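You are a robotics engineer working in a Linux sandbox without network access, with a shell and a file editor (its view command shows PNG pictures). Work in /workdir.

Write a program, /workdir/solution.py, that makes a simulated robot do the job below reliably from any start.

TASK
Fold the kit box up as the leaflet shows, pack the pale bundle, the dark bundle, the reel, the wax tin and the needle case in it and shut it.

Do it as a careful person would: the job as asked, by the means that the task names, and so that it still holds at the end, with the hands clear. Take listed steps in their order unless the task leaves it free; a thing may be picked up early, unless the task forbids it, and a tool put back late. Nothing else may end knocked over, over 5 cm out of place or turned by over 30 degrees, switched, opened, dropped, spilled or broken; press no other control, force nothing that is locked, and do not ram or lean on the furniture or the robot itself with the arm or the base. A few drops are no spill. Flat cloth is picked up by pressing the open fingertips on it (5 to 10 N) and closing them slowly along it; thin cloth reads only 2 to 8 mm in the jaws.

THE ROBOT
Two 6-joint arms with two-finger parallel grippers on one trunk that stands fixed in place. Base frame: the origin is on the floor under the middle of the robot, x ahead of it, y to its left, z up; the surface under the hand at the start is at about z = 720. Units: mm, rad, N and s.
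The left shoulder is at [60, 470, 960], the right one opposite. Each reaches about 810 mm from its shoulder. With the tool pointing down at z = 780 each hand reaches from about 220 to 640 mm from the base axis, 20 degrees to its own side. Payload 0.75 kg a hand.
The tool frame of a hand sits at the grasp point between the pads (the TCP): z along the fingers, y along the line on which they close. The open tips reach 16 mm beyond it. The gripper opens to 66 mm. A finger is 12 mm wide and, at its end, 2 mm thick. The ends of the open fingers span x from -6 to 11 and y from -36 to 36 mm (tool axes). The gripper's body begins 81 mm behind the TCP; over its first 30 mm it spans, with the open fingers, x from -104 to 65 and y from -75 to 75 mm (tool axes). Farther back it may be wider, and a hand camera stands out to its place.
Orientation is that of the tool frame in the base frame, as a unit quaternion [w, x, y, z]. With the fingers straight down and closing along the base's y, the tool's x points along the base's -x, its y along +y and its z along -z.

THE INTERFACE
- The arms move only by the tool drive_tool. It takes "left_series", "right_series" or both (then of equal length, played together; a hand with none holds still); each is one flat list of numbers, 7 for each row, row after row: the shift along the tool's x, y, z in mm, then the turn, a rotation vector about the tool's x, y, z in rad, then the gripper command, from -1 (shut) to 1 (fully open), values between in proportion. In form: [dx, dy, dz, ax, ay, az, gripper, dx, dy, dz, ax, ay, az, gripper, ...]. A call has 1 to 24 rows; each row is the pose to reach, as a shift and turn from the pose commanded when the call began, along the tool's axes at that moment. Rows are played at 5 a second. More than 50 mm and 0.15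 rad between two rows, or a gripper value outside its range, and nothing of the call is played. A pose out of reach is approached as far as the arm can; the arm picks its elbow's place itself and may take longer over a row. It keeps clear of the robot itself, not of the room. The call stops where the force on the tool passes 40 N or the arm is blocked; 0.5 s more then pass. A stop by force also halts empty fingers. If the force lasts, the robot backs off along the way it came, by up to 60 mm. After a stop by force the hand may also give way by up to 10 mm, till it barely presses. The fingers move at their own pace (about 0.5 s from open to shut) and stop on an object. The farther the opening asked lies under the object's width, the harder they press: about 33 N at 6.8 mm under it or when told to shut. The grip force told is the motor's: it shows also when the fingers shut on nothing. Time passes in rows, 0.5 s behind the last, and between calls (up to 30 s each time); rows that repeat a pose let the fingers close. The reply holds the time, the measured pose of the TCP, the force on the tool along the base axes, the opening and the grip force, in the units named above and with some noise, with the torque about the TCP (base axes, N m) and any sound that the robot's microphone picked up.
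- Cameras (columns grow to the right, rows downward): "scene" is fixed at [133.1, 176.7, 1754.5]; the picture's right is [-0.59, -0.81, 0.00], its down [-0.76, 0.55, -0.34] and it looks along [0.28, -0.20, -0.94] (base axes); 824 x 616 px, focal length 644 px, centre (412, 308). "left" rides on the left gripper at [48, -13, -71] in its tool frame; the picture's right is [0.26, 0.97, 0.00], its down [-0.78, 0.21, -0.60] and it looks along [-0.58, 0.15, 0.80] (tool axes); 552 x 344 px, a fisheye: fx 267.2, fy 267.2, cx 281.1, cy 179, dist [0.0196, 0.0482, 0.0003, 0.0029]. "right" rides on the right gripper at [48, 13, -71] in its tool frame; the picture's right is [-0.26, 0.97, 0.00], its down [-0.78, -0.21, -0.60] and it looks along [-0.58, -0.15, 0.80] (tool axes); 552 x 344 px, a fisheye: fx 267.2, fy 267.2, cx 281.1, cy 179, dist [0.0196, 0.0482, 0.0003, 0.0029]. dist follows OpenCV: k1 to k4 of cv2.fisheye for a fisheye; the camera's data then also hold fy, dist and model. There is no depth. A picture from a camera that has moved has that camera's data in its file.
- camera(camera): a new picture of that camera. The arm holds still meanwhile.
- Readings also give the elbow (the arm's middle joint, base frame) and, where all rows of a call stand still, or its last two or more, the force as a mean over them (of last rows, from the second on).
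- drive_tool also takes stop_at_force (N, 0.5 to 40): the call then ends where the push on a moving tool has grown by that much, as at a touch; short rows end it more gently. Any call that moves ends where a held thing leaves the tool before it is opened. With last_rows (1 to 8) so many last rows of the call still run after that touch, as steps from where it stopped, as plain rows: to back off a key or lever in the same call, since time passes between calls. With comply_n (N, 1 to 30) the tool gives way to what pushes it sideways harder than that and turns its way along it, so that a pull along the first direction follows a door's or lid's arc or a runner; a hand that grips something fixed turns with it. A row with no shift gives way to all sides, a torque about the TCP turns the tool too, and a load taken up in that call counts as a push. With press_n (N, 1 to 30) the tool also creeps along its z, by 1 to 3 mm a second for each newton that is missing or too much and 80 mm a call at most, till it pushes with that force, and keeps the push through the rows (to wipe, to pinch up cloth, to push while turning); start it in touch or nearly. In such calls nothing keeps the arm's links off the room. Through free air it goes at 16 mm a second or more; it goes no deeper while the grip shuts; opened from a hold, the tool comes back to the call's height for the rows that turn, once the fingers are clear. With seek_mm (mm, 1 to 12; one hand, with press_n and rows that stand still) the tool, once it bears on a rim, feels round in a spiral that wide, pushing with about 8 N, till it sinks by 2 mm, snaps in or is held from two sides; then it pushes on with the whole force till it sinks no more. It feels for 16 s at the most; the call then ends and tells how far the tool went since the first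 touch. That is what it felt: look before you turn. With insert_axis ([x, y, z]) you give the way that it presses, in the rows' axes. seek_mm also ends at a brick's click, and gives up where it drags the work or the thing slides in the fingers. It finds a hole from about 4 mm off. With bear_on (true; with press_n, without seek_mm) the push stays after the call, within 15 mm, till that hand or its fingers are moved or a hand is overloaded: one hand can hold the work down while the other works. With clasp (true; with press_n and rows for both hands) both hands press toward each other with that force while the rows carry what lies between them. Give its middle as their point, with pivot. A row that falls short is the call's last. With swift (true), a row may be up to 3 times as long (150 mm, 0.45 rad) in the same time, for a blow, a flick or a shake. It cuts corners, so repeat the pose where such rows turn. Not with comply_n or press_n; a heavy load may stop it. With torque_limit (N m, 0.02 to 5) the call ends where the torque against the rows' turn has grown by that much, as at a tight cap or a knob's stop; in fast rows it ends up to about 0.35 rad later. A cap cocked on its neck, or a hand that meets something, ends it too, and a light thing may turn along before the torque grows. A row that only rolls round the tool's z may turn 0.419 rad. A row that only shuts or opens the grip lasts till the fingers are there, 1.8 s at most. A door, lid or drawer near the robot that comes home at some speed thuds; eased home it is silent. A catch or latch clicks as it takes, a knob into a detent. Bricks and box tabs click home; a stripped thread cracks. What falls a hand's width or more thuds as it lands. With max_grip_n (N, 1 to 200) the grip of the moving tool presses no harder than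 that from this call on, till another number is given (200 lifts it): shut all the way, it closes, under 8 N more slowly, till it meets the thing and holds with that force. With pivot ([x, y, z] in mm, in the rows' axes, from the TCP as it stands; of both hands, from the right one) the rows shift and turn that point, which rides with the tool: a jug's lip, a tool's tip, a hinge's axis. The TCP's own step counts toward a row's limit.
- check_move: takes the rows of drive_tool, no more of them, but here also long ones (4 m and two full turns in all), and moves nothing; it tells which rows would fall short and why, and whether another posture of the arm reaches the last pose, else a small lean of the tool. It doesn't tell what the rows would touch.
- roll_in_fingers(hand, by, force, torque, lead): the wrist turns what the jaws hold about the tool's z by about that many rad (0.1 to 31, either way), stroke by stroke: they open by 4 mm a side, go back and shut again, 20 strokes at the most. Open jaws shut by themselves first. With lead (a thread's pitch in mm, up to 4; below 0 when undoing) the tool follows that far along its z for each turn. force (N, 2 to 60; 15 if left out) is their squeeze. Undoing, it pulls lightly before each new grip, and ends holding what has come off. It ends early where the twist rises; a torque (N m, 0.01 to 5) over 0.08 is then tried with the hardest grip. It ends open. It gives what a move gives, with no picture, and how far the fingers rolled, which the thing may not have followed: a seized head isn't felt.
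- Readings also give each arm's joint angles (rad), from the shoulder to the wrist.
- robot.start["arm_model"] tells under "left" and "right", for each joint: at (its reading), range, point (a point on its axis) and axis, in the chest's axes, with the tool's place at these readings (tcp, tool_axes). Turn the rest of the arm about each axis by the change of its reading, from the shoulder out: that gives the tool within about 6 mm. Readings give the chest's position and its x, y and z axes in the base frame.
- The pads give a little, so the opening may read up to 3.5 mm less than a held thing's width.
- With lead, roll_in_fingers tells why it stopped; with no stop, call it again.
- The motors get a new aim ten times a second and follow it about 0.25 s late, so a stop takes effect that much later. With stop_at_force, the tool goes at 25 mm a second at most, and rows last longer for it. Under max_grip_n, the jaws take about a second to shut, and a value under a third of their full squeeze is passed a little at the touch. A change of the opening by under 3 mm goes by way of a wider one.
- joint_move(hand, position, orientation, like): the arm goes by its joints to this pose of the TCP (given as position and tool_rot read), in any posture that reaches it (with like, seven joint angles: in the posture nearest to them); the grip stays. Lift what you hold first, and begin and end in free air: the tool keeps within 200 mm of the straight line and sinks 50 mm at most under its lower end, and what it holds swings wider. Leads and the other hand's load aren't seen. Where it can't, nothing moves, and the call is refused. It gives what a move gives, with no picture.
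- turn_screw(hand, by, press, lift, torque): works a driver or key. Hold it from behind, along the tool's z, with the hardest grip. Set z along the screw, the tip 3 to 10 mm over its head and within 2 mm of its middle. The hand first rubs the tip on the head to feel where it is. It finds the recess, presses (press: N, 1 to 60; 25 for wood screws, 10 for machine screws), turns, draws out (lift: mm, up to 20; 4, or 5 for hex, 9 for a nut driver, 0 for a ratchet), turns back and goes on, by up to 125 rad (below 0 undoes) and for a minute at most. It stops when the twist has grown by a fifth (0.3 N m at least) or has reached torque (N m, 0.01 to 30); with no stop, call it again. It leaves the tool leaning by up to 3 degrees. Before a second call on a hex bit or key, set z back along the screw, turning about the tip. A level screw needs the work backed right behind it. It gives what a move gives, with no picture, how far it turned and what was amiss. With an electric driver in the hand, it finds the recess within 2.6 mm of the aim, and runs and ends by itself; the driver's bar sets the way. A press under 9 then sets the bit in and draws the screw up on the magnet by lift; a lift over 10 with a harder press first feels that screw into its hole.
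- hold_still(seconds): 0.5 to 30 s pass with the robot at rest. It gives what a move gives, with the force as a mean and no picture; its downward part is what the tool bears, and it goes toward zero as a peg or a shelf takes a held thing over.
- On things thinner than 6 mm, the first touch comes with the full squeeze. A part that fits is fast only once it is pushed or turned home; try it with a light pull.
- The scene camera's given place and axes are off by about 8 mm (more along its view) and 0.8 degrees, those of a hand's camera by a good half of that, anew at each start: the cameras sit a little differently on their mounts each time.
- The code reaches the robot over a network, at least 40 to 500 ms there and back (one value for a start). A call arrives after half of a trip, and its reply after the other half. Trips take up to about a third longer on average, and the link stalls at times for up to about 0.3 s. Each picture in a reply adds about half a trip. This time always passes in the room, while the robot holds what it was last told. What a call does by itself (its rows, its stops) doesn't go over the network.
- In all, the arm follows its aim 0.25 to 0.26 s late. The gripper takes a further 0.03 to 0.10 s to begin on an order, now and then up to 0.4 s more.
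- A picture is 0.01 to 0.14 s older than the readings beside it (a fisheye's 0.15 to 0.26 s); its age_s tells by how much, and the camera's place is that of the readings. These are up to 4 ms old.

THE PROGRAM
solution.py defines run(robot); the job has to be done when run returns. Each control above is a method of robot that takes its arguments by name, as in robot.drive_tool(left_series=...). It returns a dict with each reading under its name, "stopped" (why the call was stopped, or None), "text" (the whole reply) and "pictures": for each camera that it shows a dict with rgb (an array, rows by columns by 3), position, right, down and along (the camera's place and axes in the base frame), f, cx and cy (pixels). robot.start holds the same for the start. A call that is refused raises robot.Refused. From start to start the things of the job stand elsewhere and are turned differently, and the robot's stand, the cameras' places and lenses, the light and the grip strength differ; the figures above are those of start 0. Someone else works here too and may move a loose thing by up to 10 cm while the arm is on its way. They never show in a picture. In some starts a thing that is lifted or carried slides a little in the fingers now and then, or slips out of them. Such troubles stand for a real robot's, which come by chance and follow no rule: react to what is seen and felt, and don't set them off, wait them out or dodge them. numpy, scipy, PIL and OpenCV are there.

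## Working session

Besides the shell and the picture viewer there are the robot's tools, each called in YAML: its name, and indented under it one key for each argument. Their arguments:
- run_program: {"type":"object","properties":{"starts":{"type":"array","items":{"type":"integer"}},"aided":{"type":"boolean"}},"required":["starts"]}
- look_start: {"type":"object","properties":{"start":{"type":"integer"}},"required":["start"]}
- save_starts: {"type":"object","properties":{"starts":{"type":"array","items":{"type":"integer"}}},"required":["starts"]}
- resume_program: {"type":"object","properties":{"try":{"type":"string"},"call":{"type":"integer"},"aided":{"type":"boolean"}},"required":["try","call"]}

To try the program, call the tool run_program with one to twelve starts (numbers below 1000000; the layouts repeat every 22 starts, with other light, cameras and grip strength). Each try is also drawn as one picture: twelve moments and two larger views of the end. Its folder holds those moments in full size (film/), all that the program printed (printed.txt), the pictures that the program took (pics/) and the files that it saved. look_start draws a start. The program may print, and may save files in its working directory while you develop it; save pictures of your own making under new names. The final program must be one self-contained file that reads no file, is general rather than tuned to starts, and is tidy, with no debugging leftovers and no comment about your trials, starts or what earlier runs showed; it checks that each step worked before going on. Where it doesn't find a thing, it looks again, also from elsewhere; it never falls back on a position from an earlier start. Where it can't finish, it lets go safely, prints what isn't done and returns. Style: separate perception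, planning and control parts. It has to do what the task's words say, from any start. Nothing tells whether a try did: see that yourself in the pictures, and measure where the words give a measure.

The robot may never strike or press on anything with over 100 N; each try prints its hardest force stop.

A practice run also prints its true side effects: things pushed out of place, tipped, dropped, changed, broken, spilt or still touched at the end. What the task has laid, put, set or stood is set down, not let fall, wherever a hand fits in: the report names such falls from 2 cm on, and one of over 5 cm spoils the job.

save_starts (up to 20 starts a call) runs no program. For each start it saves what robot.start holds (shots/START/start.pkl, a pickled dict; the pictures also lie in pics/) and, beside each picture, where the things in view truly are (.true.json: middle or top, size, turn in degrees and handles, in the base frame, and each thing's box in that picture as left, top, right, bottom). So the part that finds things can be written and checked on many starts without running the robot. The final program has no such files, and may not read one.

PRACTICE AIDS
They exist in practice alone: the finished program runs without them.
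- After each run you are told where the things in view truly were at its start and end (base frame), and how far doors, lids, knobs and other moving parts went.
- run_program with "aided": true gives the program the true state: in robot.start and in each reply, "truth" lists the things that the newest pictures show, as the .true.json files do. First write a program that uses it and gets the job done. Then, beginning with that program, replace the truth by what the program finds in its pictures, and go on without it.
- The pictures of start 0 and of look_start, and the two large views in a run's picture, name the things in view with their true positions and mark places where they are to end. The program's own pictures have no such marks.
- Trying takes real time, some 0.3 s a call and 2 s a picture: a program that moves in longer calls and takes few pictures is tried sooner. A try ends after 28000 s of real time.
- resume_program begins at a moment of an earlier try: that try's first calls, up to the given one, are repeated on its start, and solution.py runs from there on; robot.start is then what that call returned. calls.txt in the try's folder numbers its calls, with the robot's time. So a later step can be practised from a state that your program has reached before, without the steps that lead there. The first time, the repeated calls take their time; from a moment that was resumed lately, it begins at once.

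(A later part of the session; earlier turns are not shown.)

run_program:
  starts: [308,311,314,315,317,320,322,324,325,327,328,329]
  aided: true

```text
start 308: the program ran to its end; ended at 2272 s after 1184 calls; force stops 0; side effects: none; picture: runs/045_start308/film.png
truly, at the start (base frame, mm): kit box middle [362.0, -8.0, 721.0], turned -29.0 degrees; pale bundle middle [351.0, 385.0, 732.0], turned 58.0 degrees; kit box inside top [363.0, -7.0, 723.0], turned -29.0 degrees; dark bundle middle [626.0, 314.0, 732.0], turned 147.0 degrees; reel middle [516.0, -279.0, 732.0], turned 50.0 degrees; wax tin middle [421.0, -280.0, 730.0], turned 0.0 degrees; needle case middle [273.0, -283.0, 729.0], turned -152.0 degrees; kit box left back ear middle [322.0, 141.0, 721.0], turned to 0.0 degrees (shut 90.0, open 0.0); kit box back wall middle [416.0, 91.0, 721.0], turned to -0.0 degrees (shut 90.0, open 0.0); kit box right front ear middle [403.0, -158.0, 721.0], turned to -0.0 degrees (shut 90.0, open 0.0); kit box left side middle [268.0, 43.0, 721.0], turned to -0.0 degrees (shut 90.0, open 0.0); kit box left lid wing middle [384.0, 234.0, 721.0], turned to 0.0 degrees (shut 90.0, open 0.0); kit box inner wall middle [281.0, -157.0, 721.0], turned to -0.0 degrees (shut 90.0, open 0.0); kit box wall top middle [295.0, -132.0, 721.0], turned to -0.0 degrees (shut 90.0, open 0.0); kit box front wall middle [309.0, -107.0, 721.0], turned to -0.0 degrees (shut 90.0, open 0.0); kit box lid middle [467.0, 185.0, 721.0], turned to 0.0 degrees (shut 90.0, open 0.0)
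truly, at the end (base frame, mm): kit box inside top [382.0, -51.0, 723.0], turned 0.0 degrees; pale slat middle [413.0, -556.0, 748.0], turned -90.0 degrees; kit box wall top middle [381.0, -136.0, 773.0], turned to 89.5 degrees (shut 90.0, open 0.0); pale slat middle [413.0, -608.0, 748.0], turned -89.0 degrees; kit box front wall middle [381.0, -139.0, 747.0], turned to 89.4 degrees (shut 90.0, open 0.0); kit box inner wall middle [381.0, -132.0, 747.0], turned to 89.8 degrees (shut 90.0, open 0.0); gift tray middle [400.0, 635.0, 734.0], turned -90.0 degrees; pale slat middle [413.0, -660.0, 748.0], turned -92.0 degrees; dark slat middle [585.0, -556.0, 748.0], turned -88.0 degrees; kit box lid middle [382.0, -46.0, 769.0], turned to 94.6 degrees (shut 90.0, open 0.0); kit box left side middle [300.0, -52.0, 747.0], turned to 89.7 degrees (shut 90.0, open 0.0); kit box left lid wing middle [306.0, -48.0, 749.0], turned to 92.7 degrees (shut 90.0, open 0.0); dark slat middle [585.0, -608.0, 748.0], turned -90.0 degrees; kit box back wall middle [382.0, 35.0, 747.0], turned to 87.7 degrees (shut 90.0, open 0.0); kit box right side middle [463.0, -53.0, 747.0], turned to 89.6 degrees (shut 90.0, open 0.0); kit box right lid wing middle [456.0, -48.0, 749.0], turned to 97.9 degrees (shut 90.0, open 0.0)
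truly, parts that move: kit box left back ear turns from 90 (shut) to 0 (open) degrees: 0 at the start, -38.9 to 172 on the way, 89.5 at the end; kit box back wall turns from 90 (shut) to 0 (open) degrees: -0 at the start, -0.2 to 90.8 on the way, 87.7 at the end; kit box right front ear turns from 90 (shut) to 0 (open) degrees: -0 at the start, -18.4 to 164.2 on the way, 90.8 at the end; kit box left side turns from 90 (shut) to 0 (open) degrees: -0 at the start, -0 to 149.5 on the way, 89.7 at the end; kit box left lid wing turns from 90 (shut) to 0 (open) degrees: 0 at the start, 0 to 160.5 on the way, 92.7 at the end; kit box inner wall turns from 90 (shut) to 0 (open) degrees: -0 at the start, -0 to 108.6 on the way, 89.8 at the end; kit box wall top turns from 90 (shut) to 0 (open) degrees: -0 at the start, -0 to 97.1 on the way, 89.5 at the end; kit box front wall turns from 90 (shut) to 0 (open) degrees: -0 at the start, -0 to 90.6 on the way, 89.4 at the end
Setback (pack the needle case): the needle case is not in the jaws

start 311: the program ran to its end; ended at 2472 s after 1134 calls; force stops 0; side effects: none; picture: runs/045_start311/film.png
truly, at the start (base frame, mm): kit box middle [433.0, -83.0, 721.0], turned 22.0 degrees; pale bundle middle [619.0, 282.0, 732.0], turned 9.0 degrees; kit box inside top [433.0, -81.0, 723.0], turned 22.0 degrees; dark bundle middle [509.0, 382.0, 732.0], turned 40.0 degrees; reel middle [548.0, -314.0, 732.0], turned -133.0 degrees; wax tin middle [424.0, -406.0, 730.0], turned 172.0 degrees; needle case middle [599.0, -400.0, 729.0], turned -158.0 degrees; kit box inner wall middle [496.0, -240.0, 721.0], turned to -0.0 degrees (shut 90.0, open 0.0); kit box wall top middle [486.0, -214.0,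 721.0], turned to -0.0 degrees (shut 90.0, open 0.0); kit box left front ear middle [376.0, -227.0, 721.0], turned to -0.0 degrees (shut 90.0, open 0.0); kit box left lid wing middle [261.0, 88.0, 721.0], turned to 0.0 degrees (shut 90.0, open 0.0); kit box left back ear middle [292.0, -19.0, 721.0], turned to 0.0 degrees (shut 90.0, open 0.0); kit box front wall middle [475.0, -187.0, 721.0], turned to -0.0 degrees (shut 90.0, open 0.0); kit box lid middle [352.0, 121.0, 721.0], turned to 0.0 degrees (shut 90.0, open 0.0); kit box back wall middle [391.0, 21.0, 721.0], turned to -0.0 degrees (shut 90.0, open 0.0); kit box left side middle [334.0, -123.0, 721.0], turned to -0.0 degrees (shut 90.0, open 0.0)
truly, at the end (base frame, mm): kit box middle [382.0, -51.0, 721.0], turned -1.0 degrees; kit box inside top [382.0, -49.0, 723.0], turned -1.0 degrees; kit box wall top middle [381.0, -134.0, 773.0], turned to 89.5 degrees (shut 90.0, open 0.0); kit box front wall middle [381.0, -138.0, 747.0], turned to 89.4 degrees (shut 90.0, open 0.0); kit box inner wall middle [381.0, -131.0, 747.0], turned to 89.7 degrees (shut 90.0, open 0.0); gift tray middle [450.0, 585.0, 734.0], turned -90.0 degrees; kit box lid flap middle [381.0, -126.0, 745.0], turned to 85.1 degrees (shut 90.0, open 0.0); pale slat middle [463.0, -606.0, 748.0], turned -90.0 degrees; pale slat middle [463.0, -658.0, 748.0], turned -89.0 degrees; kit box lid middle [382.0, -44.0, 769.0], turned to 94.6 degrees (shut 90.0, open 0.0); kit box left side middle [300.0, -50.0, 747.0], turned to 89.6 degrees (shut 90.0, open 0.0); kit box left lid wing middle [307.0, -45.0, 749.0], turned to 94.8 degrees (shut 90.0, open 0.0); kit box left back ear middle [330.0, 33.0, 747.0], turned to 89.5 degrees (shut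 90.0, open 0.0); kit box back wall middle [383.0, 37.0, 747.0], turned to 87.7 degrees (shut 90.0, open 0.0); kit box right side middle [464.0, -52.0, 747.0], turned to 89.6 degrees (shut 90.0, open 0.0); kit box right lid wing middle [457.0, -47.0, 749.0], turned to 96.3 degrees (shut 90.0, open 0.0)
truly, parts that move: kit box inner wall turns from 90 (shut) to 0 (open) degrees: -0 at the start, -1.1 to 109.1 on the way, 89.7 at the end; kit box wall top turns from 90 (shut) to 0 (open) degrees: -0 at the start, -0 to 96.7 on the way, 89.5 at the end; kit box left front ear turns from 90 (shut) to 0 (open) degrees: -0 at the start, -32.1 to 167.5 on the way, 89.6 at the end; kit box left lid wing turns from 90 (shut) to 0 (open) degrees: 0 at the start, 0 to 163 on the way, 94.8 at the end; kit box left back ear turns from 90 (shut) to 0 (open) degrees: 0 at the start, -32.1 to 172 on the way, 89.5 at the end; kit box front wall turns from 90 (shut) to 0 (open) degrees: -0 at the start, -0 to 90.5 on the way, 89.4 at the end; kit box lid turns from 90 (shut) to 0 (open) degrees: 0 at the start, -1.5 to 94.6 on the way, 94.6 at the end; kit box back wall turns from 90 (shut) to 0 (open) degrees: -0 at the start, -0.5 to 90.7 on the way, 87.7 at the end
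Setback (fold back ear +1): a move was cut short: stopped in row 6 (left hand): the held thing left the tool; the commanded pose is now the measured one
Setback (pack the needle case): the needle case is not where it was
Setback (pack the needle case): the needle case is not where it was

start 314: the program ran to its end; ended at 2088 s after 1088 calls; force stops 0; side effects: none; picture: runs/045_start314/film.png
truly, at the start (base frame, mm): kit box middle [446.0, 14.0, 721.0], turned -1.0 degrees; pale bundle middle [539.0, 468.0, 732.0], turned 154.0 degrees; kit box inside top [446.0, 16.0, 723.0], turned -1.0 degrees; dark bundle middle [367.0, 518.0, 732.0], turned -161.0 degrees; reel middle [308.0, -202.0, 732.0], turned -124.0 degrees; wax tin middle [625.0, -162.0, 730.0], turned -117.0 degrees; needle case middle [397.0, -245.0, 729.0], turned 159.0 degrees; kit box lid flap middle [453.0, 336.0, 721.0], turned to 0.0 degrees (shut 90.0, open 0.0); kit box lid middle [450.0, 233.0, 721.0], turned to 0.0 degrees (shut 90.0, open 0.0); kit box left lid wing middle [354.0, 239.0, 721.0], turned to 0.0 degrees (shut 90.0, open 0.0); kit box right lid wing middle [547.0, 235.0, 721.0], turned to 0.0 degrees (shut 90.0, open 0.0); kit box back wall middle [448.0, 126.0, 721.0], turned to -0.0 degrees (shut 90.0, open 0.0); kit box left back ear middle [341.0, 128.0, 721.0], turned to 0.0 degrees (shut 90.0, open 0.0); kit box left front ear middle [336.0, -96.0, 721.0], turned to -0.0 degrees (shut 90.0, open 0.0); kit box left side middle [338.0, 17.0, 721.0], turned to -0.0 degrees (shut 90.0, open 0.0); kit box right back ear middle [555.0, 124.0, 721.0], turned to 0.0 degrees (shut 90.0, open 0.0)
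truly, at the end (base frame, mm): kit box middle [382.0, -49.0, 721.0], turned 0.0 degrees; kit box inside top [382.0, -47.0, 723.0], turned 0.0 degrees; pale slat middle [463.0, -506.0, 748.0], turned -90.0 degrees; pale slat middle [463.0, -558.0, 748.0], turned -89.0 degrees; kit box wall top middle [382.0, -132.0, 773.0], turned to 90.4 degrees (shut 90.0, open 0.0); kit box front wall middle [382.0, -136.0, 747.0], turned to 89.4 degrees (shut 90.0, open 0.0); kit box inner wall middle [382.0, -129.0, 747.0], turned to 88.8 degrees (shut 90.0, open 0.0); kit box lid flap middle [382.0, -124.0, 745.0], turned to 85.1 degrees (shut 90.0, open 0.0); pale slat middle [463.0, -610.0, 748.0], turned -92.0 degrees; kit box lid middle [382.0, -42.0, 769.0], turned to 94.6 degrees (shut 90.0, open 0.0); dark slat middle [635.0, -506.0, 748.0], turned -88.0 degrees; kit box left side middle [300.0, -49.0, 747.0], turned to 89.8 degrees (shut 90.0, open 0.0); kit box left lid wing middle [306.0, -44.0, 749.0], turned to 93.4 degrees (shut 90.0, open 0.0); gift tray middle [450.0, 685.0, 734.0], turned -90.0 degrees; kit box back wall middle [382.0, 39.0, 747.0], turned to 87.7 degrees (shut 90.0, open 0.0); dark slat middle [635.0, -558.0, 748.0], turned -90.0 degrees
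truly, parts that move: kit box lid flap turns from 90 (shut) to 0 (open) degrees: 0 at the start, 0 to 111.8 on the way, 85.1 at the end; kit box lid turns from 90 (shut) to 0 (open) degrees: 0 at the start, -1.4 to 94.6 on the way, 94.6 at the end; kit box left lid wing turns from 90 (shut) to 0 (open) degrees: 0 at the start, 0 to 161 on the way, 93.4 at the end; kit box right lid wing turns from 90 (shut) to 0 (open) degrees: 0 at the start, 0 to 170.2 on the way, 98 at the end; kit box back wall turns from 90 (shut) to 0 (open) degrees: -0 at the start, -0.3 to 90.7 on the way, 87.7 at the end; kit box left back ear turns from 90 (shut) to 0 (open) degrees: 0 at the start, -52.9 to 172 on the way, 89.5 at the end; kit box left front ear turns from 90 (shut) to 0 (open) degrees: -0 at the start, -53 to 164.7 on the way, 89.6 at the end; kit box left side turns from 90 (shut) to 0 (open) degrees: -0 at the start, -0 to 153.1 on the way, 89.8 at the end
Setback (fold back ear -1): a move was cut short: stopped in row 5 (left hand): the held thing left the tool; the commanded pose is now the measured one

start 315: the program ran to its end; ended at 1865 s after 844 calls; force stops 0; side effects: none; picture: runs/045_start315/film.png
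truly, at the start (base frame, mm): kit box middle [447.0, -69.0, 722.0], turned 5.0 degrees; pale bundle middle [726.0, 309.0, 732.0], turned 5.0 degrees; kit box inside top [447.0, -67.0, 723.0], turned 5.0 degrees; dark bundle middle [612.0, 300.0, 732.0], turned 97.0 degrees; reel middle [710.0, -340.0, 732.0], turned 141.0 degrees; wax tin middle [363.0, -347.0, 730.0], turned -54.0 degrees; needle case middle [579.0, -380.0, 729.0], turned -164.0 degrees; kit box left front ear middle [350.0, -190.0, 722.0], turned to -0.0 degrees (shut 90.0, open 0.0); kit box front wall middle [456.0, -180.0, 722.0], turned to -0.0 degrees (shut 90.0, open 0.0); kit box left lid wing middle [331.0, 145.0, 722.0], turned to -0.0 degrees (shut 90.0, open 0.0); kit box wall top middle [459.0, -209.0, 722.0], turned to -0.0 degrees (shut 90.0, open 0.0); kit box inner wall middle [461.0, -238.0, 722.0], turned to -0.0 degrees (shut 90.0, open 0.0); kit box left back ear middle [331.0, 34.0, 722.0], turned to -0.0 degrees (shut 90.0, open 0.0); kit box left side middle [340.0, -78.0, 722.0], turned to -0.0 degrees (shut 90.0, open 0.0); kit box lid middle [428.0, 150.0, 722.0], turned to 0.0 degrees (shut 90.0, open 0.0); kit box back wall middle [437.0, 43.0, 722.0], turned to -0.0 degrees (shut 90.0, open 0.0)
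truly, at the end (base frame, mm): kit box middle [385.0, -48.0, 721.0], turned 0.0 degrees; pale bundle middle [726.0, 309.0, 732.0], turned 5.0 degrees; kit box inside top [385.0, -46.0, 723.0], turned 0.0 degrees; dark bundle middle [612.0, 300.0, 732.0], turned 97.0 degrees; reel middle [710.0, -340.0, 732.0], turned 141.0 degrees; wax tin middle [363.0, -347.0, 730.0], turned -54.0 degrees; needle case middle [579.0, -380.0, 729.0], turned -164.0 degrees; kit box lid flap middle [385.0, 252.0, 802.0], turned to 49.9 degrees (shut 90.0, open 0.0); kit box left lid wing middle [309.0, 163.0, 780.0], turned to 94.5 degrees (shut 90.0, open 0.0); kit box lid middle [385.0, 165.0, 760.0], turned to -1.4 degrees (shut 90.0, open 0.0); kit box right lid wing middle [459.0, 163.0, 780.0], turned to 96.9 degrees (shut 90.0, open 0.0); kit box wall top middle [385.0, -132.0, 773.0], turned to 89.1 degrees (shut 90.0, open 0.0); gift tray middle [500.0, 535.0, 734.0], turned -90.0 degrees; kit box left front ear middle [334.0, -132.0, 746.0], turned to 89.6 degrees (shut 90.0, open 0.0); kit box front wall middle [385.0, -135.0, 747.0], turned to 89.4 degrees (shut 90.0, open 0.0); kit box inner wall middle [385.0, -128.0, 747.0], turned to 90.1 degrees (shut 90.0, open 0.0)
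truly, parts that move: kit box left front ear turns from 90 (shut) to 0 (open) degrees: -0 at the start, -60.5 to 163.9 on the way, 89.6 at the end; kit box front wall turns from 90 (shut) to 0 (open) degrees: -0 at the start, -0 to 91.2 on the way, 89.4 at the end; kit box left lid wing turns from 90 (shut) to 0 (open) degrees: -0 at the start, -0 to 162.2 on the way, 94.5 at the end; kit box wall top turns from 90 (shut) to 0 (open) degrees: -0 at the start, -0.1 to 97.6 on the way, 89.1 at the end; kit box inner wall turns from 90 (shut) to 0 (open) degrees: -0 at the start, -0.1 to 109 on the way, 90.1 at the end; kit box left back ear turns from 90 (shut) to 0 (open) degrees: -0 at the start, -60.4 to 172 on the way, 98.2 at the end; kit box left side turns from 90 (shut) to 0 (open) degrees: -0 at the start, -0 to 155.3 on the way, 91.3 at the end; kit box lid turns from 90 (shut) to 0 (open) degrees: 0 at the start, -1.4 to 0.2 on the way, -1.4 at the end
Setback (fold back ear +1): a move was cut short: stopped in row 6 (left hand): the held thing left the tool; the commanded pose is now the measured one
Setback (pack the pale bundle): the pale bundle is out of reach
Setback (pack the pale bundle): the pale bundle is out of reach
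Setback (pack the pale bundle): the pale bundle is out of reach
Setback (pack the pale bundle): the pale bundle is out of reach
Setback (pack the pale bundle): the pale bundle is out of reach
Setback (pack the pale bundle): the pale bundle is out of reach

start 317: the program ran to its end; ended at 2486 s after 1150 calls; force stops 0; side effects: none; picture: runs/045_start317/film.png
truly, at the start (base frame, mm): kit box middle [353.0, -118.0, 722.0], turned -9.0 degrees; pale bundle middle [599.0, 337.0, 732.0], turned -78.0 degrees; kit box inside top [354.0, -117.0, 723.0], turned -9.0 degrees; dark bundle middle [566.0, 121.0, 732.0], turned -5.0 degrees; reel middle [579.0, -467.0, 732.0], turned 12.0 degrees; wax tin middle [577.0, -384.0, 730.0], turned -7.0 degrees; needle case middle [416.0, -492.0, 729.0], turned -44.0 degrees; kit box back wall middle [371.0, -7.0, 722.0], turned to -0.0 degrees (shut 90.0, open 0.0); kit box left back ear middle [266.0, 9.0, 722.0], turned to -0.0 degrees (shut 90.0, open 0.0); kit box lid middle [388.0, 98.0, 722.0], turned to 0.0 degrees (shut 90.0, open 0.0); kit box left lid wing middle [293.0, 117.0, 722.0], turned to -0.0 degrees (shut 90.0, open 0.0); kit box right back ear middle [477.0, -25.0, 722.0], turned to -0.0 degrees (shut 90.0, open 0.0); kit box left side middle [247.0, -101.0, 722.0], turned to -0.0 degrees (shut 90.0, open 0.0); kit box right lid wing middle [484.0, 86.0, 722.0], turned to -0.0 degrees (shut 90.0, open 0.0); kit box right side middle [459.0, -135.0, 722.0], turned to -0.0 degrees (shut 90.0, open 0.0); kit box lid flap middle [405.0, 199.0, 722.0], turned to -0.0 degrees (shut 90.0, open 0.0)
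truly, at the end (base frame, mm): kit box middle [386.0, -43.0, 721.0], turned 1.0 degrees; pale bundle middle [425.0, -3.0, 735.0], turned -179.0 degrees; kit box inside top [386.0, -41.0, 723.0], turned 1.0 degrees; dark bundle middle [347.0, -3.0, 735.0], turned 1.0 degrees; reel middle [414.0, -67.0, 735.0], turned 159.0 degrees; wax tin middle [355.0, -70.0, 733.0], turned 39.0 degrees; needle case middle [416.0, -492.0, 729.0], turned -44.0 degrees; kit box lid flap middle [381.0, 255.0, 805.0], turned to 53.1 degrees (shut 90.0, open 0.0); gift tray middle [450.0, 485.0, 734.0], turned -90.0 degrees; kit box left lid wing middle [306.0, 166.0, 781.0], turned to 93.8 degrees (shut 90.0, open 0.0); kit box lid middle [382.0, 170.0, 761.0], turned to -1.4 degrees (shut 90.0, open 0.0); kit box right lid wing middle [456.0, 169.0, 781.0], turned to 98.9 degrees (shut 90.0, open 0.0); kit box wall top middle [388.0, -127.0, 772.0], turned to 91.2 degrees (shut 90.0, open 0.0); kit box front wall middle [388.0, -130.0, 747.0], turned to 89.4 degrees (shut 90.0, open 0.0); kit box inner wall middle [388.0, -123.0, 747.0], turned to 88.0 degrees (shut 90.0, open 0.0); kit box back wall middle [384.0, 68.0, 730.0], turned to 18.3 degrees (shut 90.0, open 0.0)
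truly, parts that move: kit box back wall turns from 90 (shut) to 0 (open) degrees: -0 at the start, -1.1 to 18.4 on the way, 18.3 at the end; kit box left back ear turns from 90 (shut) to 0 (open) degrees: -0 at the start, -31.3 to 172 on the way, 98 at the end; kit box lid turns from 90 (shut) to 0 (open) degrees: 0 at the start, -1.4 to 0.2 on the way, -1.4 at the end; kit box left lid wing turns from 90 (shut) to 0 (open) degrees: -0 at the start, -0 to 161.6 on the way, 93.8 at the end; kit box right back ear turns from 90 (shut) to 0 (open) degrees: -0 at the start, -27.3 to 172 on the way, 98.5 at the end; kit box left side turns from 90 (shut) to 0 (open) degrees: -0 at the start, -0 to 147.6 on the way, 89.6 at the end; kit box right lid wing turns from 90 (shut) to 0 (open) degrees: -0 at the start, -0 to 169.7 on the way, 98.9 at the end; kit box right side turns from 90 (shut) to 0 (open) degrees: -0 at the start, -0 to 146.1 on the way, 89.3 at the end
Setback (pack the needle case): the needle case is not where it was
Setback (pack the needle case): the needle case is not where it was
Setback (pack the needle case): the needle case is not where it was
Setback (pack the needle case): the needle case is not where it was
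Setback (pack the needle case): the needle case is not where it was

start 320: the program ran to its end; ended at 2244 s after 1120 calls; force stops 0; side effects: none; picture: runs/045_start320/film.png
truly, at the start (base frame, mm): kit box middle [459.0, -46.0, 721.0], turned -7.0 degrees; pale bundle middle [339.0, 330.0, 732.0], turned -134.0 degrees; kit box inside top [459.0, -44.0, 723.0], turned -7.0 degrees; dark bundle middle [512.0, 343.0, 732.0], turned 125.0 degrees; reel middle [617.0, -240.0, 732.0], turned 106.0 degrees; wax tin middle [440.0, -348.0, 730.0], turned -41.0 degrees; needle case middle [711.0, -336.0, 729.0], turned -16.0 degrees; kit box left back ear middle [366.0, 78.0, 721.0], turned to 0.0 degrees (shut 90.0, open 0.0); kit box left lid wing middle [389.0, 187.0, 721.0], turned to 0.0 degrees (shut 90.0, open 0.0); kit box inner wall middle [439.0, -214.0, 721.0], turned to -0.0 degrees (shut 90.0, open 0.0); kit box left side middle [352.0, -33.0, 721.0], turned to -0.0 degrees (shut 90.0, open 0.0); kit box wall top middle [442.0, -186.0, 721.0], turned to -0.0 degrees (shut 90.0, open 0.0); kit box back wall middle [472.0, 66.0, 721.0], turned to -0.0 degrees (shut 90.0, open 0.0); kit box front wall middle [445.0, -157.0, 721.0], turned to -0.0 degrees (shut 90.0, open 0.0); kit box lid middle [484.0, 172.0, 721.0], turned to 0.0 degrees (shut 90.0, open 0.0); kit box left front ear middle [339.0, -145.0, 721.0], turned to -0.0 degrees (shut 90.0, open 0.0)
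truly, at the end (base frame, mm): kit box middle [383.0, -52.0, 721.0], turned -2.0 degrees; kit box inside top [383.0, -50.0, 723.0], turned -2.0 degrees; pale slat middle [463.0, -556.0, 748.0], turned -90.0 degrees; kit box wall top middle [381.0, -135.0, 773.0], turned to 89.7 degrees (shut 90.0, open 0.0); kit box front wall middle [381.0, -138.0, 747.0], turned to 89.4 degrees (shut 90.0, open 0.0); kit box inner wall middle [381.0, -131.0, 747.0], turned to 89.5 degrees (shut 90.0, open 0.0); kit box lid flap middle [381.0, -127.0, 745.0], turned to 86.2 degrees (shut 90.0, open 0.0); pale slat middle [463.0, -608.0, 748.0], turned -89.0 degrees; gift tray middle [450.0, 635.0, 734.0], turned -90.0 degrees; pale slat middle [463.0, -660.0, 748.0], turned -92.0 degrees; kit box lid middle [383.0, -45.0, 769.0], turned to 93.7 degrees (shut 90.0, open 0.0); kit box left side middle [301.0, -49.0, 747.0], turned to 89.6 degrees (shut 90.0, open 0.0); kit box left lid wing middle [307.0, -46.0, 749.0], turned to 93.1 degrees (shut 90.0, open 0.0); kit box left back ear middle [332.0, 33.0, 747.0], turned to 90.7 degrees (shut 90.0, open 0.0); kit box back wall middle [385.0, 36.0, 747.0], turned to 88.6 degrees (shut 90.0, open 0.0); kit box right side middle [464.0, -54.0, 747.0], turned to 89.6 degrees (shut 90.0, open 0.0)
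truly, parts that move: kit box left back ear turns from 90 (shut) to 0 (open) degrees: 0 at the start, -33.5 to 172 on the way, 90.7 at the end; kit box left lid wing turns from 90 (shut) to 0 (open) degrees: 0 at the start, 0 to 160.5 on the way, 93.1 at the end; kit box inner wall turns from 90 (shut) to 0 (open) degrees: -0 at the start, -0.3 to 109 on the way, 89.5 at the end; kit box left side turns from 90 (shut) to 0 (open) degrees: -0 at the start, -0 to 148.2 on the way, 89.6 at the end; kit box wall top turns from 90 (shut) to 0 (open) degrees: -0 at the start, -0.5 to 96.9 on the way, 89.7 at the end; kit box back wall turns from 90 (shut) to 0 (open) degrees: -0 at the start, -0.5 to 90.8 on the way, 88.6 at the end; kit box front wall turns from 90 (shut) to 0 (open) degrees: -0 at the start, -0 to 90.7 on the way, 89.4 at the end; kit box lid turns from 90 (shut) to 0 (open) degrees: 0 at the start, -1.5 to 93.7 on the way, 93.7 at the end
Setback (fold back ear +1): a move was cut short: stopped in row 5 (left hand): the held thing left the tool; the commanded pose is now the measured one

start 322: the program ran to its end; ended at 2320 s after 1069 calls; force stops 0; side effects: none; picture: runs/045_start322/film.png
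truly, at the start (base frame, mm): kit box middle [382.0, 19.0, 721.0], turned -12.0 degrees; pale bundle middle [553.0, 502.0, 732.0], turned -164.0 degrees; kit box inside top [383.0, 20.0, 723.0], turned -12.0 degrees; dark bundle middle [305.0, 445.0, 732.0], turned 53.0 degrees; reel middle [526.0, -275.0, 732.0], turned 86.0 degrees; wax tin middle [336.0, -232.0, 730.0], turned 107.0 degrees; needle case middle [420.0, -246.0, 729.0], turned -31.0 degrees; kit box wall top middle [352.0, -119.0, 721.0], turned to -0.0 degrees (shut 90.0, open 0.0); kit box inner wall middle [346.0, -147.0, 721.0], turned to -0.0 degrees (shut 90.0, open 0.0); kit box front wall middle [358.0, -91.0, 721.0], turned to -0.0 degrees (shut 90.0, open 0.0); kit box right front ear middle [463.0, -114.0, 721.0], turned to -0.0 degrees (shut 90.0, open 0.0); kit box left front ear middle [254.0, -69.0, 721.0], turned to -0.0 degrees (shut 90.0, open 0.0); kit box right side middle [487.0, -4.0, 721.0], turned to -0.0 degrees (shut 90.0, open 0.0); kit box left side middle [277.0, 41.0, 721.0], turned to -0.0 degrees (shut 90.0, open 0.0); kit box left lid wing middle [335.0, 257.0, 721.0], turned to 0.0 degrees (shut 90.0, open 0.0); kit box lid middle [429.0, 233.0, 721.0], turned to 0.0 degrees (shut 90.0, open 0.0)
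truly, at the end (base frame, mm): kit box middle [383.0, -53.0, 721.0], turned -2.0 degrees; kit box inside top [383.0, -51.0, 723.0], turned -2.0 degrees; pale slat middle [413.0, -506.0, 748.0], turned -90.0 degrees; pale slat middle [413.0, -558.0, 748.0], turned -89.0 degrees; kit box wall top middle [380.0, -136.0, 773.0], turned to 89.1 degrees (shut 90.0, open 0.0); pale slat middle [413.0, -610.0, 748.0], turned -92.0 degrees; kit box front wall middle [380.0, -140.0, 747.0], turned to 89.4 degrees (shut 90.0, open 0.0); kit box inner wall middle [381.0, -133.0, 747.0], turned to 90.1 degrees (shut 90.0, open 0.0); dark slat middle [585.0, -506.0, 748.0], turned -88.0 degrees; dark slat middle [585.0, -558.0, 748.0], turned -90.0 degrees; gift tray middle [400.0, 685.0, 734.0], turned -90.0 degrees; kit box lid middle [383.0, -46.0, 769.0], turned to 94.6 degrees (shut 90.0, open 0.0); kit box left side middle [301.0, -50.0, 747.0], turned to 89.6 degrees (shut 90.0, open 0.0); kit box left lid wing middle [307.0, -46.0, 749.0], turned to 92.3 degrees (shut 90.0, open 0.0); dark slat middle [585.0, -610.0, 748.0], turned -91.0 degrees; kit box left back ear middle [333.0, 32.0, 747.0], turned to 89.5 degrees (shut 90.0, open 0.0)
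truly, parts that move: kit box wall top turns from 90 (shut) to 0 (open) degrees: -0 at the start, -0 to 96.1 on the way, 89.1 at the end; kit box inner wall turns from 90 (shut) to 0 (open) degrees: -0 at the start, -0.1 to 109.2 on the way, 90.1 at the end; kit box front wall turns from 90 (shut) to 0 (open) degrees: -0 at the start, -0 to 90.6 on the way, 89.4 at the end; kit box right front ear turns from 90 (shut) to 0 (open) degrees: -0 at the start, -15.7 to 165 on the way, 89.6 at the end; kit box left front ear turns from 90 (shut) to 0 (open) degrees: -0 at the start, -30.8 to 164.7 on the way, 89.6 at the end; kit box right side turns from 90 (shut) to 0 (open) degrees: -0 at the start, -0 to 142 on the way, 89.6 at the end; kit box left side turns from 90 (shut) to 0 (open) degrees: -0 at the start, -0 to 147.5 on the way, 89.6 at the end; kit box left lid wing turns from 90 (shut) to 0 (open) degrees: 0 at the start, 0 to 158.8 on the way, 92.3 at the end

start 324: the program ran to its end; ended at 2154 s after 1138 calls; force stops 0; side effects: none; picture: runs/045_start324/film.png
truly, at the start (base frame, mm): kit box middle [454.0, -114.0, 721.0], turned 17.0 degrees; pale bundle middle [310.0, 391.0, 732.0], turned 64.0 degrees; kit box inside top [453.0, -113.0, 723.0], turned 17.0 degrees; dark bundle middle [574.0, 374.0, 732.0], turned -117.0 degrees; reel middle [307.0, -324.0, 732.0], turned 60.0 degrees; wax tin middle [498.0, -309.0, 733.0], turned 14.0 degrees; needle case middle [385.0, -348.0, 729.0], turned -117.0 degrees; kit box left front ear middle [384.0, -253.0, 721.0], turned to -0.0 degrees (shut 90.0, open 0.0); kit box front wall middle [487.0, -222.0, 721.0], turned to -0.0 degrees (shut 90.0, open 0.0); kit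 box wall top middle [495.0, -250.0, 721.0], turned to -0.0 degrees (shut 90.0, open 0.0); kit box inner wall middle [503.0, -277.0, 721.0], turned to 0.0 degrees (shut 90.0, open 0.0); kit box left side middle [351.0, -146.0, 721.0], turned to -0.0 degrees (shut 90.0, open 0.0); kit box right front ear middle [589.0, -191.0, 722.0], turned to -0.0 degrees (shut 90.0, open 0.0); kit box left lid wing middle [296.0, 70.0, 721.0], turned to 0.0 degrees (shut 90.0, open 0.0); kit box lid middle [390.0, 95.0, 721.0], turned to 0.0 degrees (shut 90.0, open 0.0); kit box lid flap middle [360.0, 193.0, 721.0], turned to 0.0 degrees (shut 90.0, open 0.0)
truly, at the end (base frame, mm): kit box inside top [392.0, -48.0, 723.0], turned 0.0 degrees; kit box wall top middle [391.0, -133.0, 773.0], turned to 89.5 degrees (shut 90.0, open 0.0); kit box front wall middle [391.0, -137.0, 747.0], turned to 89.4 degrees (shut 90.0, open 0.0); gift tray middle [450.0, 585.0, 734.0], turned -90.0 degrees; kit box inner wall middle [391.0, -130.0, 747.0], turned to 89.7 degrees (shut 90.0, open 0.0); pale slat middle [463.0, -606.0, 748.0], turned -90.0 degrees; pale slat middle [463.0, -658.0, 748.0], turned -89.0 degrees; kit box lid middle [392.0, -43.0, 769.0], turned to 94.6 degrees (shut 90.0, open 0.0); kit box left side middle [310.0, -49.0, 747.0], turned to 89.8 degrees (shut 90.0, open 0.0); kit box left lid wing middle [315.0, -45.0, 749.0], turned to 91.2 degrees (shut 90.0, open 0.0); kit box back wall middle [392.0, 38.0, 747.0], turned to 87.8 degrees (shut 90.0, open 0.0); kit box right side middle [473.0, -50.0, 747.0], turned to 89.6 degrees (shut 90.0, open 0.0); kit box right lid wing middle [466.0, -46.0, 749.0], turned to 98.0 degrees (shut 90.0, open 0.0); pale slat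 middle [463.0, -710.0, 748.0], turned -92.0 degrees; dark slat middle [635.0, -606.0, 748.0], turned -88.0 degrees
truly, parts that move: kit box left front ear turns from 90 (shut) to 0 (open) degrees: -0 at the start, -51.2 to 166.4 on the way, 89.6 at the end; kit box front wall turns from 90 (shut) to 0 (open) degrees: -0 at the start, -0 to 90.6 on the way, 89.4 at the end; kit box wall top turns from 90 (shut) to 0 (open) degrees: -0 at the start, -0.7 to 97.1 on the way, 89.5 at the end; kit box inner wall turns from 90 (shut) to 0 (open) degrees: 0 at the start, -0.8 to 109.2 on the way, 89.7 at the end; kit box left side turns from 90 (shut) to 0 (open) degrees: -0 at the start, -0 to 152.6 on the way, 89.8 at the end; kit box right front ear turns from 90 (shut) to 0 (open) degrees: -0 at the start, -24.8 to 165.5 on the way, 89.6 at the end; kit box left lid wing turns from 90 (shut) to 0 (open) degrees: 0 at the start, 0 to 158.6 on the way, 91.2 at the end; kit box lid turns from 90 (shut) to 0 (open) degrees: 0 at the start, -0.2 to 94.6 on the way, 94.6 at the end
Setback (pack the pale bundle): the pale bundle is not where it was
Setback (pack the wax tin): the wax tin is not in the jaws

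start 325: the program ran to its end; ended at 2389 s after 1173 calls; force stops 1, the hardest at 40 N; side effects: none; picture: runs/045_start325/film.png
truly, at the start (base frame, mm): kit box middle [417.0, -19.0, 722.0], turned 147.0 degrees; pale bundle middle [469.0, 228.0, 732.0], turned -74.0 degrees; kit box inside top [416.0, -21.0, 723.0], turned 147.0 degrees; dark bundle middle [461.0, 298.0, 732.0], turned 136.0 degrees; reel middle [475.0, -337.0, 732.0], turned -74.0 degrees; wax tin middle [694.0, -339.0, 730.0], turned -137.0 degrees; needle case middle [584.0, -345.0, 729.0], turned -53.0 degrees; kit box right front ear middle [389.0, 133.0, 722.0], turned to -0.0 degrees (shut 90.0, open 0.0); kit box right side middle [328.0, 39.0, 722.0], turned to -0.0 degrees (shut 90.0, open 0.0); kit box left lid wing middle [376.0, -259.0, 722.0], turned to -0.0 degrees (shut 90.0, open 0.0); kit box front wall middle [479.0, 75.0, 722.0], turned to -0.0 degrees (shut 90.0, open 0.0); kit box wall top middle [495.0, 99.0, 722.0], turned to -0.0 degrees (shut 90.0, open 0.0); kit box left back ear middle [445.0, -171.0, 722.0], turned to -0.0 degrees (shut 90.0, open 0.0); kit box right back ear middle [266.0, -54.0, 722.0], turned to -0.0 degrees (shut 90.0, open 0.0); kit box inner wall middle [510.0, 123.0, 722.0], turned to -0.0 degrees (shut 90.0, open 0.0); kit box lid middle [297.0, -203.0, 722.0], turned to 0.0 degrees (shut 90.0, open 0.0)
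truly, at the end (base frame, mm): kit box middle [368.0, 34.0, 721.0], turned -180.0 degrees; kit box inside top [368.0, 32.0, 723.0], turned -180.0 degrees; gift tray middle [450.0, 485.0, 734.0], turned -90.0 degrees; kit box wall top middle [368.0, 118.0, 773.0], turned to 90.0 degrees (shut 90.0, open 0.0); kit box front wall middle [368.0, 121.0, 747.0], turned to 89.4 degrees (shut 90.0, open 0.0); kit box inner wall middle [368.0, 114.0, 747.0], turned to 89.2 degrees (shut 90.0, open 0.0); kit box lid flap middle [368.0, 109.0, 745.0], turned to 85.3 degrees (shut 90.0, open 0.0); kit box back wall middle [369.0, -54.0, 747.0], turned to 87.9 degrees (shut 90.0, open 0.0); kit box lid middle [368.0, 27.0, 769.0], turned to 94.5 degrees (shut 90.0, open 0.0); kit box right side middle [287.0, 34.0, 747.0], turned to 89.9 degrees (shut 90.0, open 0.0); pale slat middle [463.0, -706.0, 748.0], turned -90.0 degrees; kit box right lid wing middle [293.0, 29.0, 749.0], turned to 94.1 degrees (shut 90.0, open 0.0); kit box left side middle [450.0, 35.0, 747.0], turned to 89.6 degrees (shut 90.0, open 0.0); kit box left lid wing middle [443.0, 30.0, 749.0], turned to 96.0 degrees (shut 90.0, open 0.0); pale slat middle [463.0, -758.0, 748.0], turned -89.0 degrees
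truly, parts that move: kit box right front ear turns from 90 (shut) to 0 (open) degrees: -0 at the start, -66.8 to 171.3 on the way, 89.6 at the end; kit box right side turns from 90 (shut) to 0 (open) degrees: -0 at the start, -0 to 157.3 on the way, 89.9 at the end; kit box left lid wing turns from 90 (shut) to 0 (open) degrees: -0 at the start, -0 to 170.3 on the way, 96 at the end; kit box front wall turns from 90 (shut) to 0 (open) degrees: -0 at the start, -0 to 90.6 on the way, 89.4 at the end; kit box wall top turns from 90 (shut) to 0 (open) degrees: -0 at the start, -0.1 to 96.9 on the way, 90 at the end; kit box left back ear turns from 90 (shut) to 0 (open) degrees: -0 at the start, -20.2 to 172 on the way, 89.8 at the end; kit box right back ear turns from 90 (shut) to 0 (open) degrees: -0 at the start, -66.7 to 172 on the way, 89.7 at the end; kit box inner wall turns from 90 (shut) to 0 (open) degrees: -0 at the start, -0.5 to 108.5 on the way, 89.2 at the end
Setback (raise the front wall): a move was cut short: stopped in row 1 (right hand): the force on the tool passed its limit at 40 N (the readings are from after the stop); the commanded pose is now the measured one
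Setback (pack the needle case): the needle case is not where it was

start 327: the program ran to its end; ended at 2770 s after 1204 calls; force stops 0; side effects: none; picture: runs/045_start327/film.png
truly, at the start (base frame, mm): kit box middle [460.0, -165.0, 721.0], turned 15.0 degrees; pale bundle middle [346.0, 221.0, 732.0], turned 169.0 degrees; kit box inside top [459.0, -163.0, 723.0], turned 15.0 degrees; dark bundle middle [506.0, 198.0, 732.0], turned -105.0 degrees; reel middle [749.0, -333.0, 732.0], turned -77.0 degrees; wax tin middle [444.0, -417.0, 730.0], turned 30.0 degrees; needle case middle [310.0, -334.0, 729.0], turned -74.0 degrees; kit box left front ear middle [385.0, -301.0, 721.0], turned to -0.0 degrees (shut 90.0, open 0.0); kit box inner wall middle [503.0, -329.0, 721.0], turned to -0.0 degrees (shut 90.0, open 0.0); kit box wall top middle [495.0, -302.0, 721.0], turned to -0.0 degrees (shut 90.0, open 0.0); kit box front wall middle [488.0, -274.0, 721.0], turned to -0.0 degrees (shut 90.0, open 0.0); kit box left lid wing middle [310.0, 26.0, 721.0], turned to 0.0 degrees (shut 90.0, open 0.0); kit box lid middle [404.0, 47.0, 721.0], turned to 0.0 degrees (shut 90.0, open 0.0); kit box lid flap middle [379.0, 146.0, 721.0], turned to 0.0 degrees (shut 90.0, open 0.0); kit box left back ear middle [328.0, -84.0, 721.0], turned to 0.0 degrees (shut 90.0, open 0.0); kit box back wall middle [431.0, -56.0, 721.0], turned to -0.0 degrees (shut 90.0, open 0.0)
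truly, at the end (base frame, mm): kit box middle [363.0, -35.0, 721.0], turned 0.0 degrees; pale bundle middle [401.0, -1.0, 735.0], turned 180.0 degrees; kit box inside top [363.0, -34.0, 723.0], turned 0.0 degrees; dark bundle middle [326.0, 5.0, 735.0], turned -180.0 degrees; reel middle [749.0, -333.0, 732.0], turned -77.0 degrees; wax tin middle [444.0, -417.0, 730.0], turned 30.0 degrees; needle case middle [310.0, -334.0, 729.0], turned -74.0 degrees; kit box lid flap middle [361.0, 261.0, 809.0], turned to 54.2 degrees (shut 90.0, open 0.0); kit box left lid wing middle [287.0, 173.0, 783.0], turned to 95.7 degrees (shut 90.0, open 0.0); kit box lid middle [362.0, 177.0, 764.0], turned to -1.3 degrees (shut 90.0, open 0.0); gift tray middle [450.0, 485.0, 734.0], turned -90.0 degrees; kit box right lid wing middle [435.0, 175.0, 783.0], turned to 101.1 degrees (shut 90.0, open 0.0); kit box wall top middle [364.0, -119.0, 772.0], turned to 90.6 degrees (shut 90.0, open 0.0); kit box front wall middle [364.0, -122.0, 747.0], turned to 89.4 degrees (shut 90.0, open 0.0); kit box left front ear middle [312.0, -119.0, 747.0], turned to 89.6 degrees (shut 90.0, open 0.0); kit box inner wall middle [364.0, -115.0, 747.0], turned to 88.6 degrees (shut 90.0, open 0.0)
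truly, parts that move: kit box left front ear turns from 90 (shut) to 0 (open) degrees: -0 at the start, -52.4 to 164.9 on the way, 89.6 at the end; kit box inner wall turns from 90 (shut) to 0 (open) degrees: -0 at the start, -0.1 to 109 on the way, 88.6 at the end; kit box wall top turns from 90 (shut) to 0 (open) degrees: -0 at the start, -0.1 to 97.1 on the way, 90.6 at the end; kit box front wall turns from 90 (shut) to 0 (open) degrees: -0 at the start, -0 to 90.5 on the way, 89.4 at the end; kit box left lid wing turns from 90 (shut) to 0 (open) degrees: 0 at the start, 0 to 163.6 on the way, 95.7 at the end; kit box lid turns from 90 (shut) to 0 (open) degrees: 0 at the start, -1.3 to 9.7 on the way, -1.3 at the end; kit box lid flap turns from 90 (shut) to 0 (open) degrees: 0 at the start, 0 to 103.3 on the way, 54.2 at the end; kit box left back ear turns from 90 (shut) to 0 (open) degrees: 0 at the start, -52.3 to 172 on the way, 98.7 at the end
Setback (pack the pale bundle): the pale bundle is not in the jaws
Setback (pack the reel): the reel is not where it was
Setback (pack the reel): the reel is not where it was
Setback (pack the reel): the reel is not where it was
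Setback (pack the reel): the reel is not where it was
Setback (pack the reel): the reel is not where it was
Setback (pack the reel): the reel is not where it was

start 328: the program ran to its end; ended at 2767 s after 1280 calls; force stops 0; side effects: none; picture: runs/045_start328/film.png
truly, at the start (base frame, mm): kit box middle [424.0, -121.0, 721.0], turned 26.0 degrees; pale bundle middle [628.0, 285.0, 732.0], turned -25.0 degrees; kit box inside top [423.0, -120.0, 723.0], turned 26.0 degrees; dark bundle middle [485.0, 248.0, 732.0], turned -174.0 degrees; reel middle [401.0, -381.0, 732.0], turned 156.0 degrees; wax tin middle [292.0, -435.0, 730.0], turned 83.0 degrees; needle case middle [386.0, -477.0, 729.0], turned -121.0 degrees; kit box left front ear middle [376.0, -269.0, 721.0], turned to -0.0 degrees (shut 90.0, open 0.0); kit box inner wall middle [498.0, -274.0, 721.0], turned to -0.0 degrees (shut 90.0, open 0.0); kit box left lid wing middle [240.0, 37.0, 721.0], turned to 0.0 degrees (shut 90.0, open 0.0); kit box lid middle [328.0, 76.0, 721.0], turned to 0.0 degrees (shut 90.0, open 0.0); kit box wall top middle [485.0, -248.0, 721.0], turned to -0.0 degrees (shut 90.0, open 0.0); kit box left back ear middle [279.0, -67.0, 721.0], turned to 0.0 degrees (shut 90.0, open 0.0); kit box back wall middle [375.0, -20.0, 721.0], turned to -0.0 degrees (shut 90.0, open 0.0); kit box front wall middle [473.0, -222.0, 721.0], turned to -0.0 degrees (shut 90.0, open 0.0); kit box lid flap middle [283.0, 168.0, 721.0], turned to 0.0 degrees (shut 90.0, open 0.0)
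truly, at the end (base frame, mm): kit box middle [384.0, -54.0, 721.0], turned 0.0 degrees; kit box inside top [384.0, -53.0, 723.0], turned 0.0 degrees; gift tray middle [450.0, 535.0, 734.0], turned -90.0 degrees; kit box wall top middle [384.0, -138.0, 773.0], turned to 90.1 degrees (shut 90.0, open 0.0); kit box front wall middle [384.0, -141.0, 747.0], turned to 89.4 degrees (shut 90.0, open 0.0); kit box inner wall middle [384.0, -134.0, 747.0], turned to 89.1 degrees (shut 90.0, open 0.0); kit box lid flap middle [384.0, -130.0, 745.0], turned to 85.1 degrees (shut 90.0, open 0.0); pale slat middle [463.0, -656.0, 748.0], turned -90.0 degrees; kit box lid middle [384.0, -47.0, 769.0], turned to 94.6 degrees (shut 90.0, open 0.0); kit box left side middle [303.0, -54.0, 747.0], turned to 89.7 degrees (shut 90.0, open 0.0); kit box left lid wing middle [308.0, -49.0, 749.0], turned to 92.8 degrees (shut 90.0, open 0.0); kit box left back ear middle [332.0, 29.0, 747.0], turned to 89.6 degrees (shut 90.0, open 0.0); kit box back wall middle [385.0, 33.0, 747.0], turned to 87.7 degrees (shut 90.0, open 0.0); pale slat middle [463.0, -708.0, 748.0], turned -89.0 degrees; kit box right side middle [466.0, -55.0, 747.0], turned to 89.6 degrees (shut 90.0, open 0.0); kit box right lid wing middle [460.0, -50.0, 749.0], turned to 95.2 degrees (shut 90.0, open 0.0)
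truly, parts that move: kit box left front ear turns from 90 (shut) to 0 (open) degrees: -0 at the start, -27.9 to 166.3 on the way, 89.6 at the end; kit box inner wall turns from 90 (shut) to 0 (open) degrees: -0 at the start, -0 to 108.9 on the way, 89.1 at the end; kit box left lid wing turns from 90 (shut) to 0 (open) degrees: 0 at the start, 0 to 160.2 on the way, 92.8 at the end; kit box lid turns from 90 (shut) to 0 (open) degrees: 0 at the start, -1.3 to 94.6 on the way, 94.6 at the end; kit box wall top turns from 90 (shut) to 0 (open) degrees: -0 at the start, -0 to 97.1 on the way, 90.1 at the end; kit box left back ear turns from 90 (shut) to 0 (open) degrees: 0 at the start, -27.9 to 172 on the way, 89.6 at the end; kit box back wall turns from 90 (shut) to 0 (open) degrees: -0 at the start, -1.1 to 90.8 on the way, 87.7 at the end; kit box front wall turns from 90 (shut) to 0 (open) degrees: -0 at the start, -0 to 90.6 on the way, 89.4 at the end
Setback (fold wing -1): the card's edge did not come up
Setback (pack the needle case): the needle case is not where it was

start 329: the program ran to its end; ended at 2163 s after 1129 calls; force stops 0; side effects: none; picture: runs/045_start329/film.png
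truly, at the start (base frame, mm): kit box middle [377.0, -32.0, 721.0], turned -33.0 degrees; pale bundle middle [453.0, 420.0, 732.0], turned -15.0 degrees; kit box inside top [378.0, -30.0, 723.0], turned -33.0 degrees; dark bundle middle [671.0, 232.0, 732.0], turned 173.0 degrees; reel middle [603.0, -393.0, 732.0], turned 139.0 degrees; wax tin middle [327.0, -293.0, 730.0], turned 161.0 degrees; needle case middle [267.0, -392.0, 729.0], turned -69.0 degrees; kit box right front ear middle [406.0, -184.0, 721.0], turned to -0.0 degrees (shut 90.0, open 0.0); kit box inner wall middle [286.0, -174.0, 721.0], turned to -0.0 degrees (shut 90.0, open 0.0); kit box left side middle [287.0, 26.0, 721.0], turned to -0.0 degrees (shut 90.0, open 0.0); kit box wall top middle [301.0, -150.0, 721.0], turned to -0.0 degrees (shut 90.0, open 0.0); kit box front wall middle [316.0, -126.0, 721.0], turned to -0.0 degrees (shut 90.0, open 0.0); kit box left back ear middle [347.0, 120.0, 721.0], turned to 0.0 degrees (shut 90.0, open 0.0); kit box left front ear middle [226.0, -69.0, 721.0], turned to -0.0 degrees (shut 90.0, open 0.0); kit box right side middle [467.0, -89.0, 721.0], turned to -0.0 degrees (shut 90.0, open 0.0); kit box back wall middle [438.0, 63.0, 721.0], turned to -0.0 degrees (shut 90.0, open 0.0)
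truly, at the end (base frame, mm): kit box middle [385.0, -39.0, 721.0], turned 1.0 degrees; kit box inside top [385.0, -38.0, 723.0], turned 1.0 degrees; gift tray middle [400.0, 585.0, 734.0], turned -90.0 degrees; pale slat middle [413.0, -606.0, 748.0], turned -90.0 degrees; kit box wall top middle [387.0, -123.0, 773.0], turned to 90.1 degrees (shut 90.0, open 0.0); kit box front wall middle [387.0, -126.0, 747.0], turned to 89.4 degrees (shut 90.0, open 0.0); kit box inner wall middle [387.0, -119.0, 747.0], turned to 89.1 degrees (shut 90.0, open 0.0); pale slat middle [413.0, -658.0, 748.0], turned -89.0 degrees; kit box back wall middle [383.0, 48.0, 747.0], turned to 87.7 degrees (shut 90.0, open 0.0); dark slat middle [585.0, -606.0, 748.0], turned -88.0 degrees; kit box lid middle [385.0, -32.0, 769.0], turned to 94.6 degrees (shut 90.0, open 0.0); kit box left side middle [304.0, -41.0, 747.0], turned to 89.6 degrees (shut 90.0, open 0.0); pale slat middle [413.0, -710.0, 748.0], turned -92.0 degrees; kit box left lid wing middle [309.0, -37.0, 749.0], turned to 92.8 degrees (shut 90.0, open 0.0); kit box right side middle [467.0, -37.0, 747.0], turned to 89.6 degrees (shut 90.0, open 0.0); kit box right lid wing middle [460.0, -33.0, 749.0], turned to 95.0 degrees (shut 90.0, open 0.0)
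truly, parts that move: kit box right front ear turns from 90 (shut) to 0 (open) degrees: -0 at the start, -25.5 to 164.9 on the way, 89.6 at the end; kit box inner wall turns from 90 (shut) to 0 (open) degrees: -0 at the start, -0.5 to 108.9 on the way, 89.1 at the end; kit box left side turns from 90 (shut) to 0 (open) degrees: -0 at the start, -0 to 146.8 on the way, 89.6 at the end; kit box wall top turns from 90 (shut) to 0 (open) degrees: -0 at the start, -0.5 to 95.3 on the way, 90.1 at the end; kit box front wall turns from 90 (shut) to 0 (open) degrees: -0 at the start, -0 to 90.7 on the way, 89.4 at the end; kit box left back ear turns from 90 (shut) to 0 (open) degrees: 0 at the start, -27.9 to 172 on the way, 89.5 at the end; kit box left front ear turns from 90 (shut) to 0 (open) degrees: -0 at the start, -27.9 to 163.9 on the way, 89.6 at the end; kit box right side turns from 90 (shut) to 0 (open) degrees: -0 at the start, -0 to 145.6 on the way, 89.6 at the end
```

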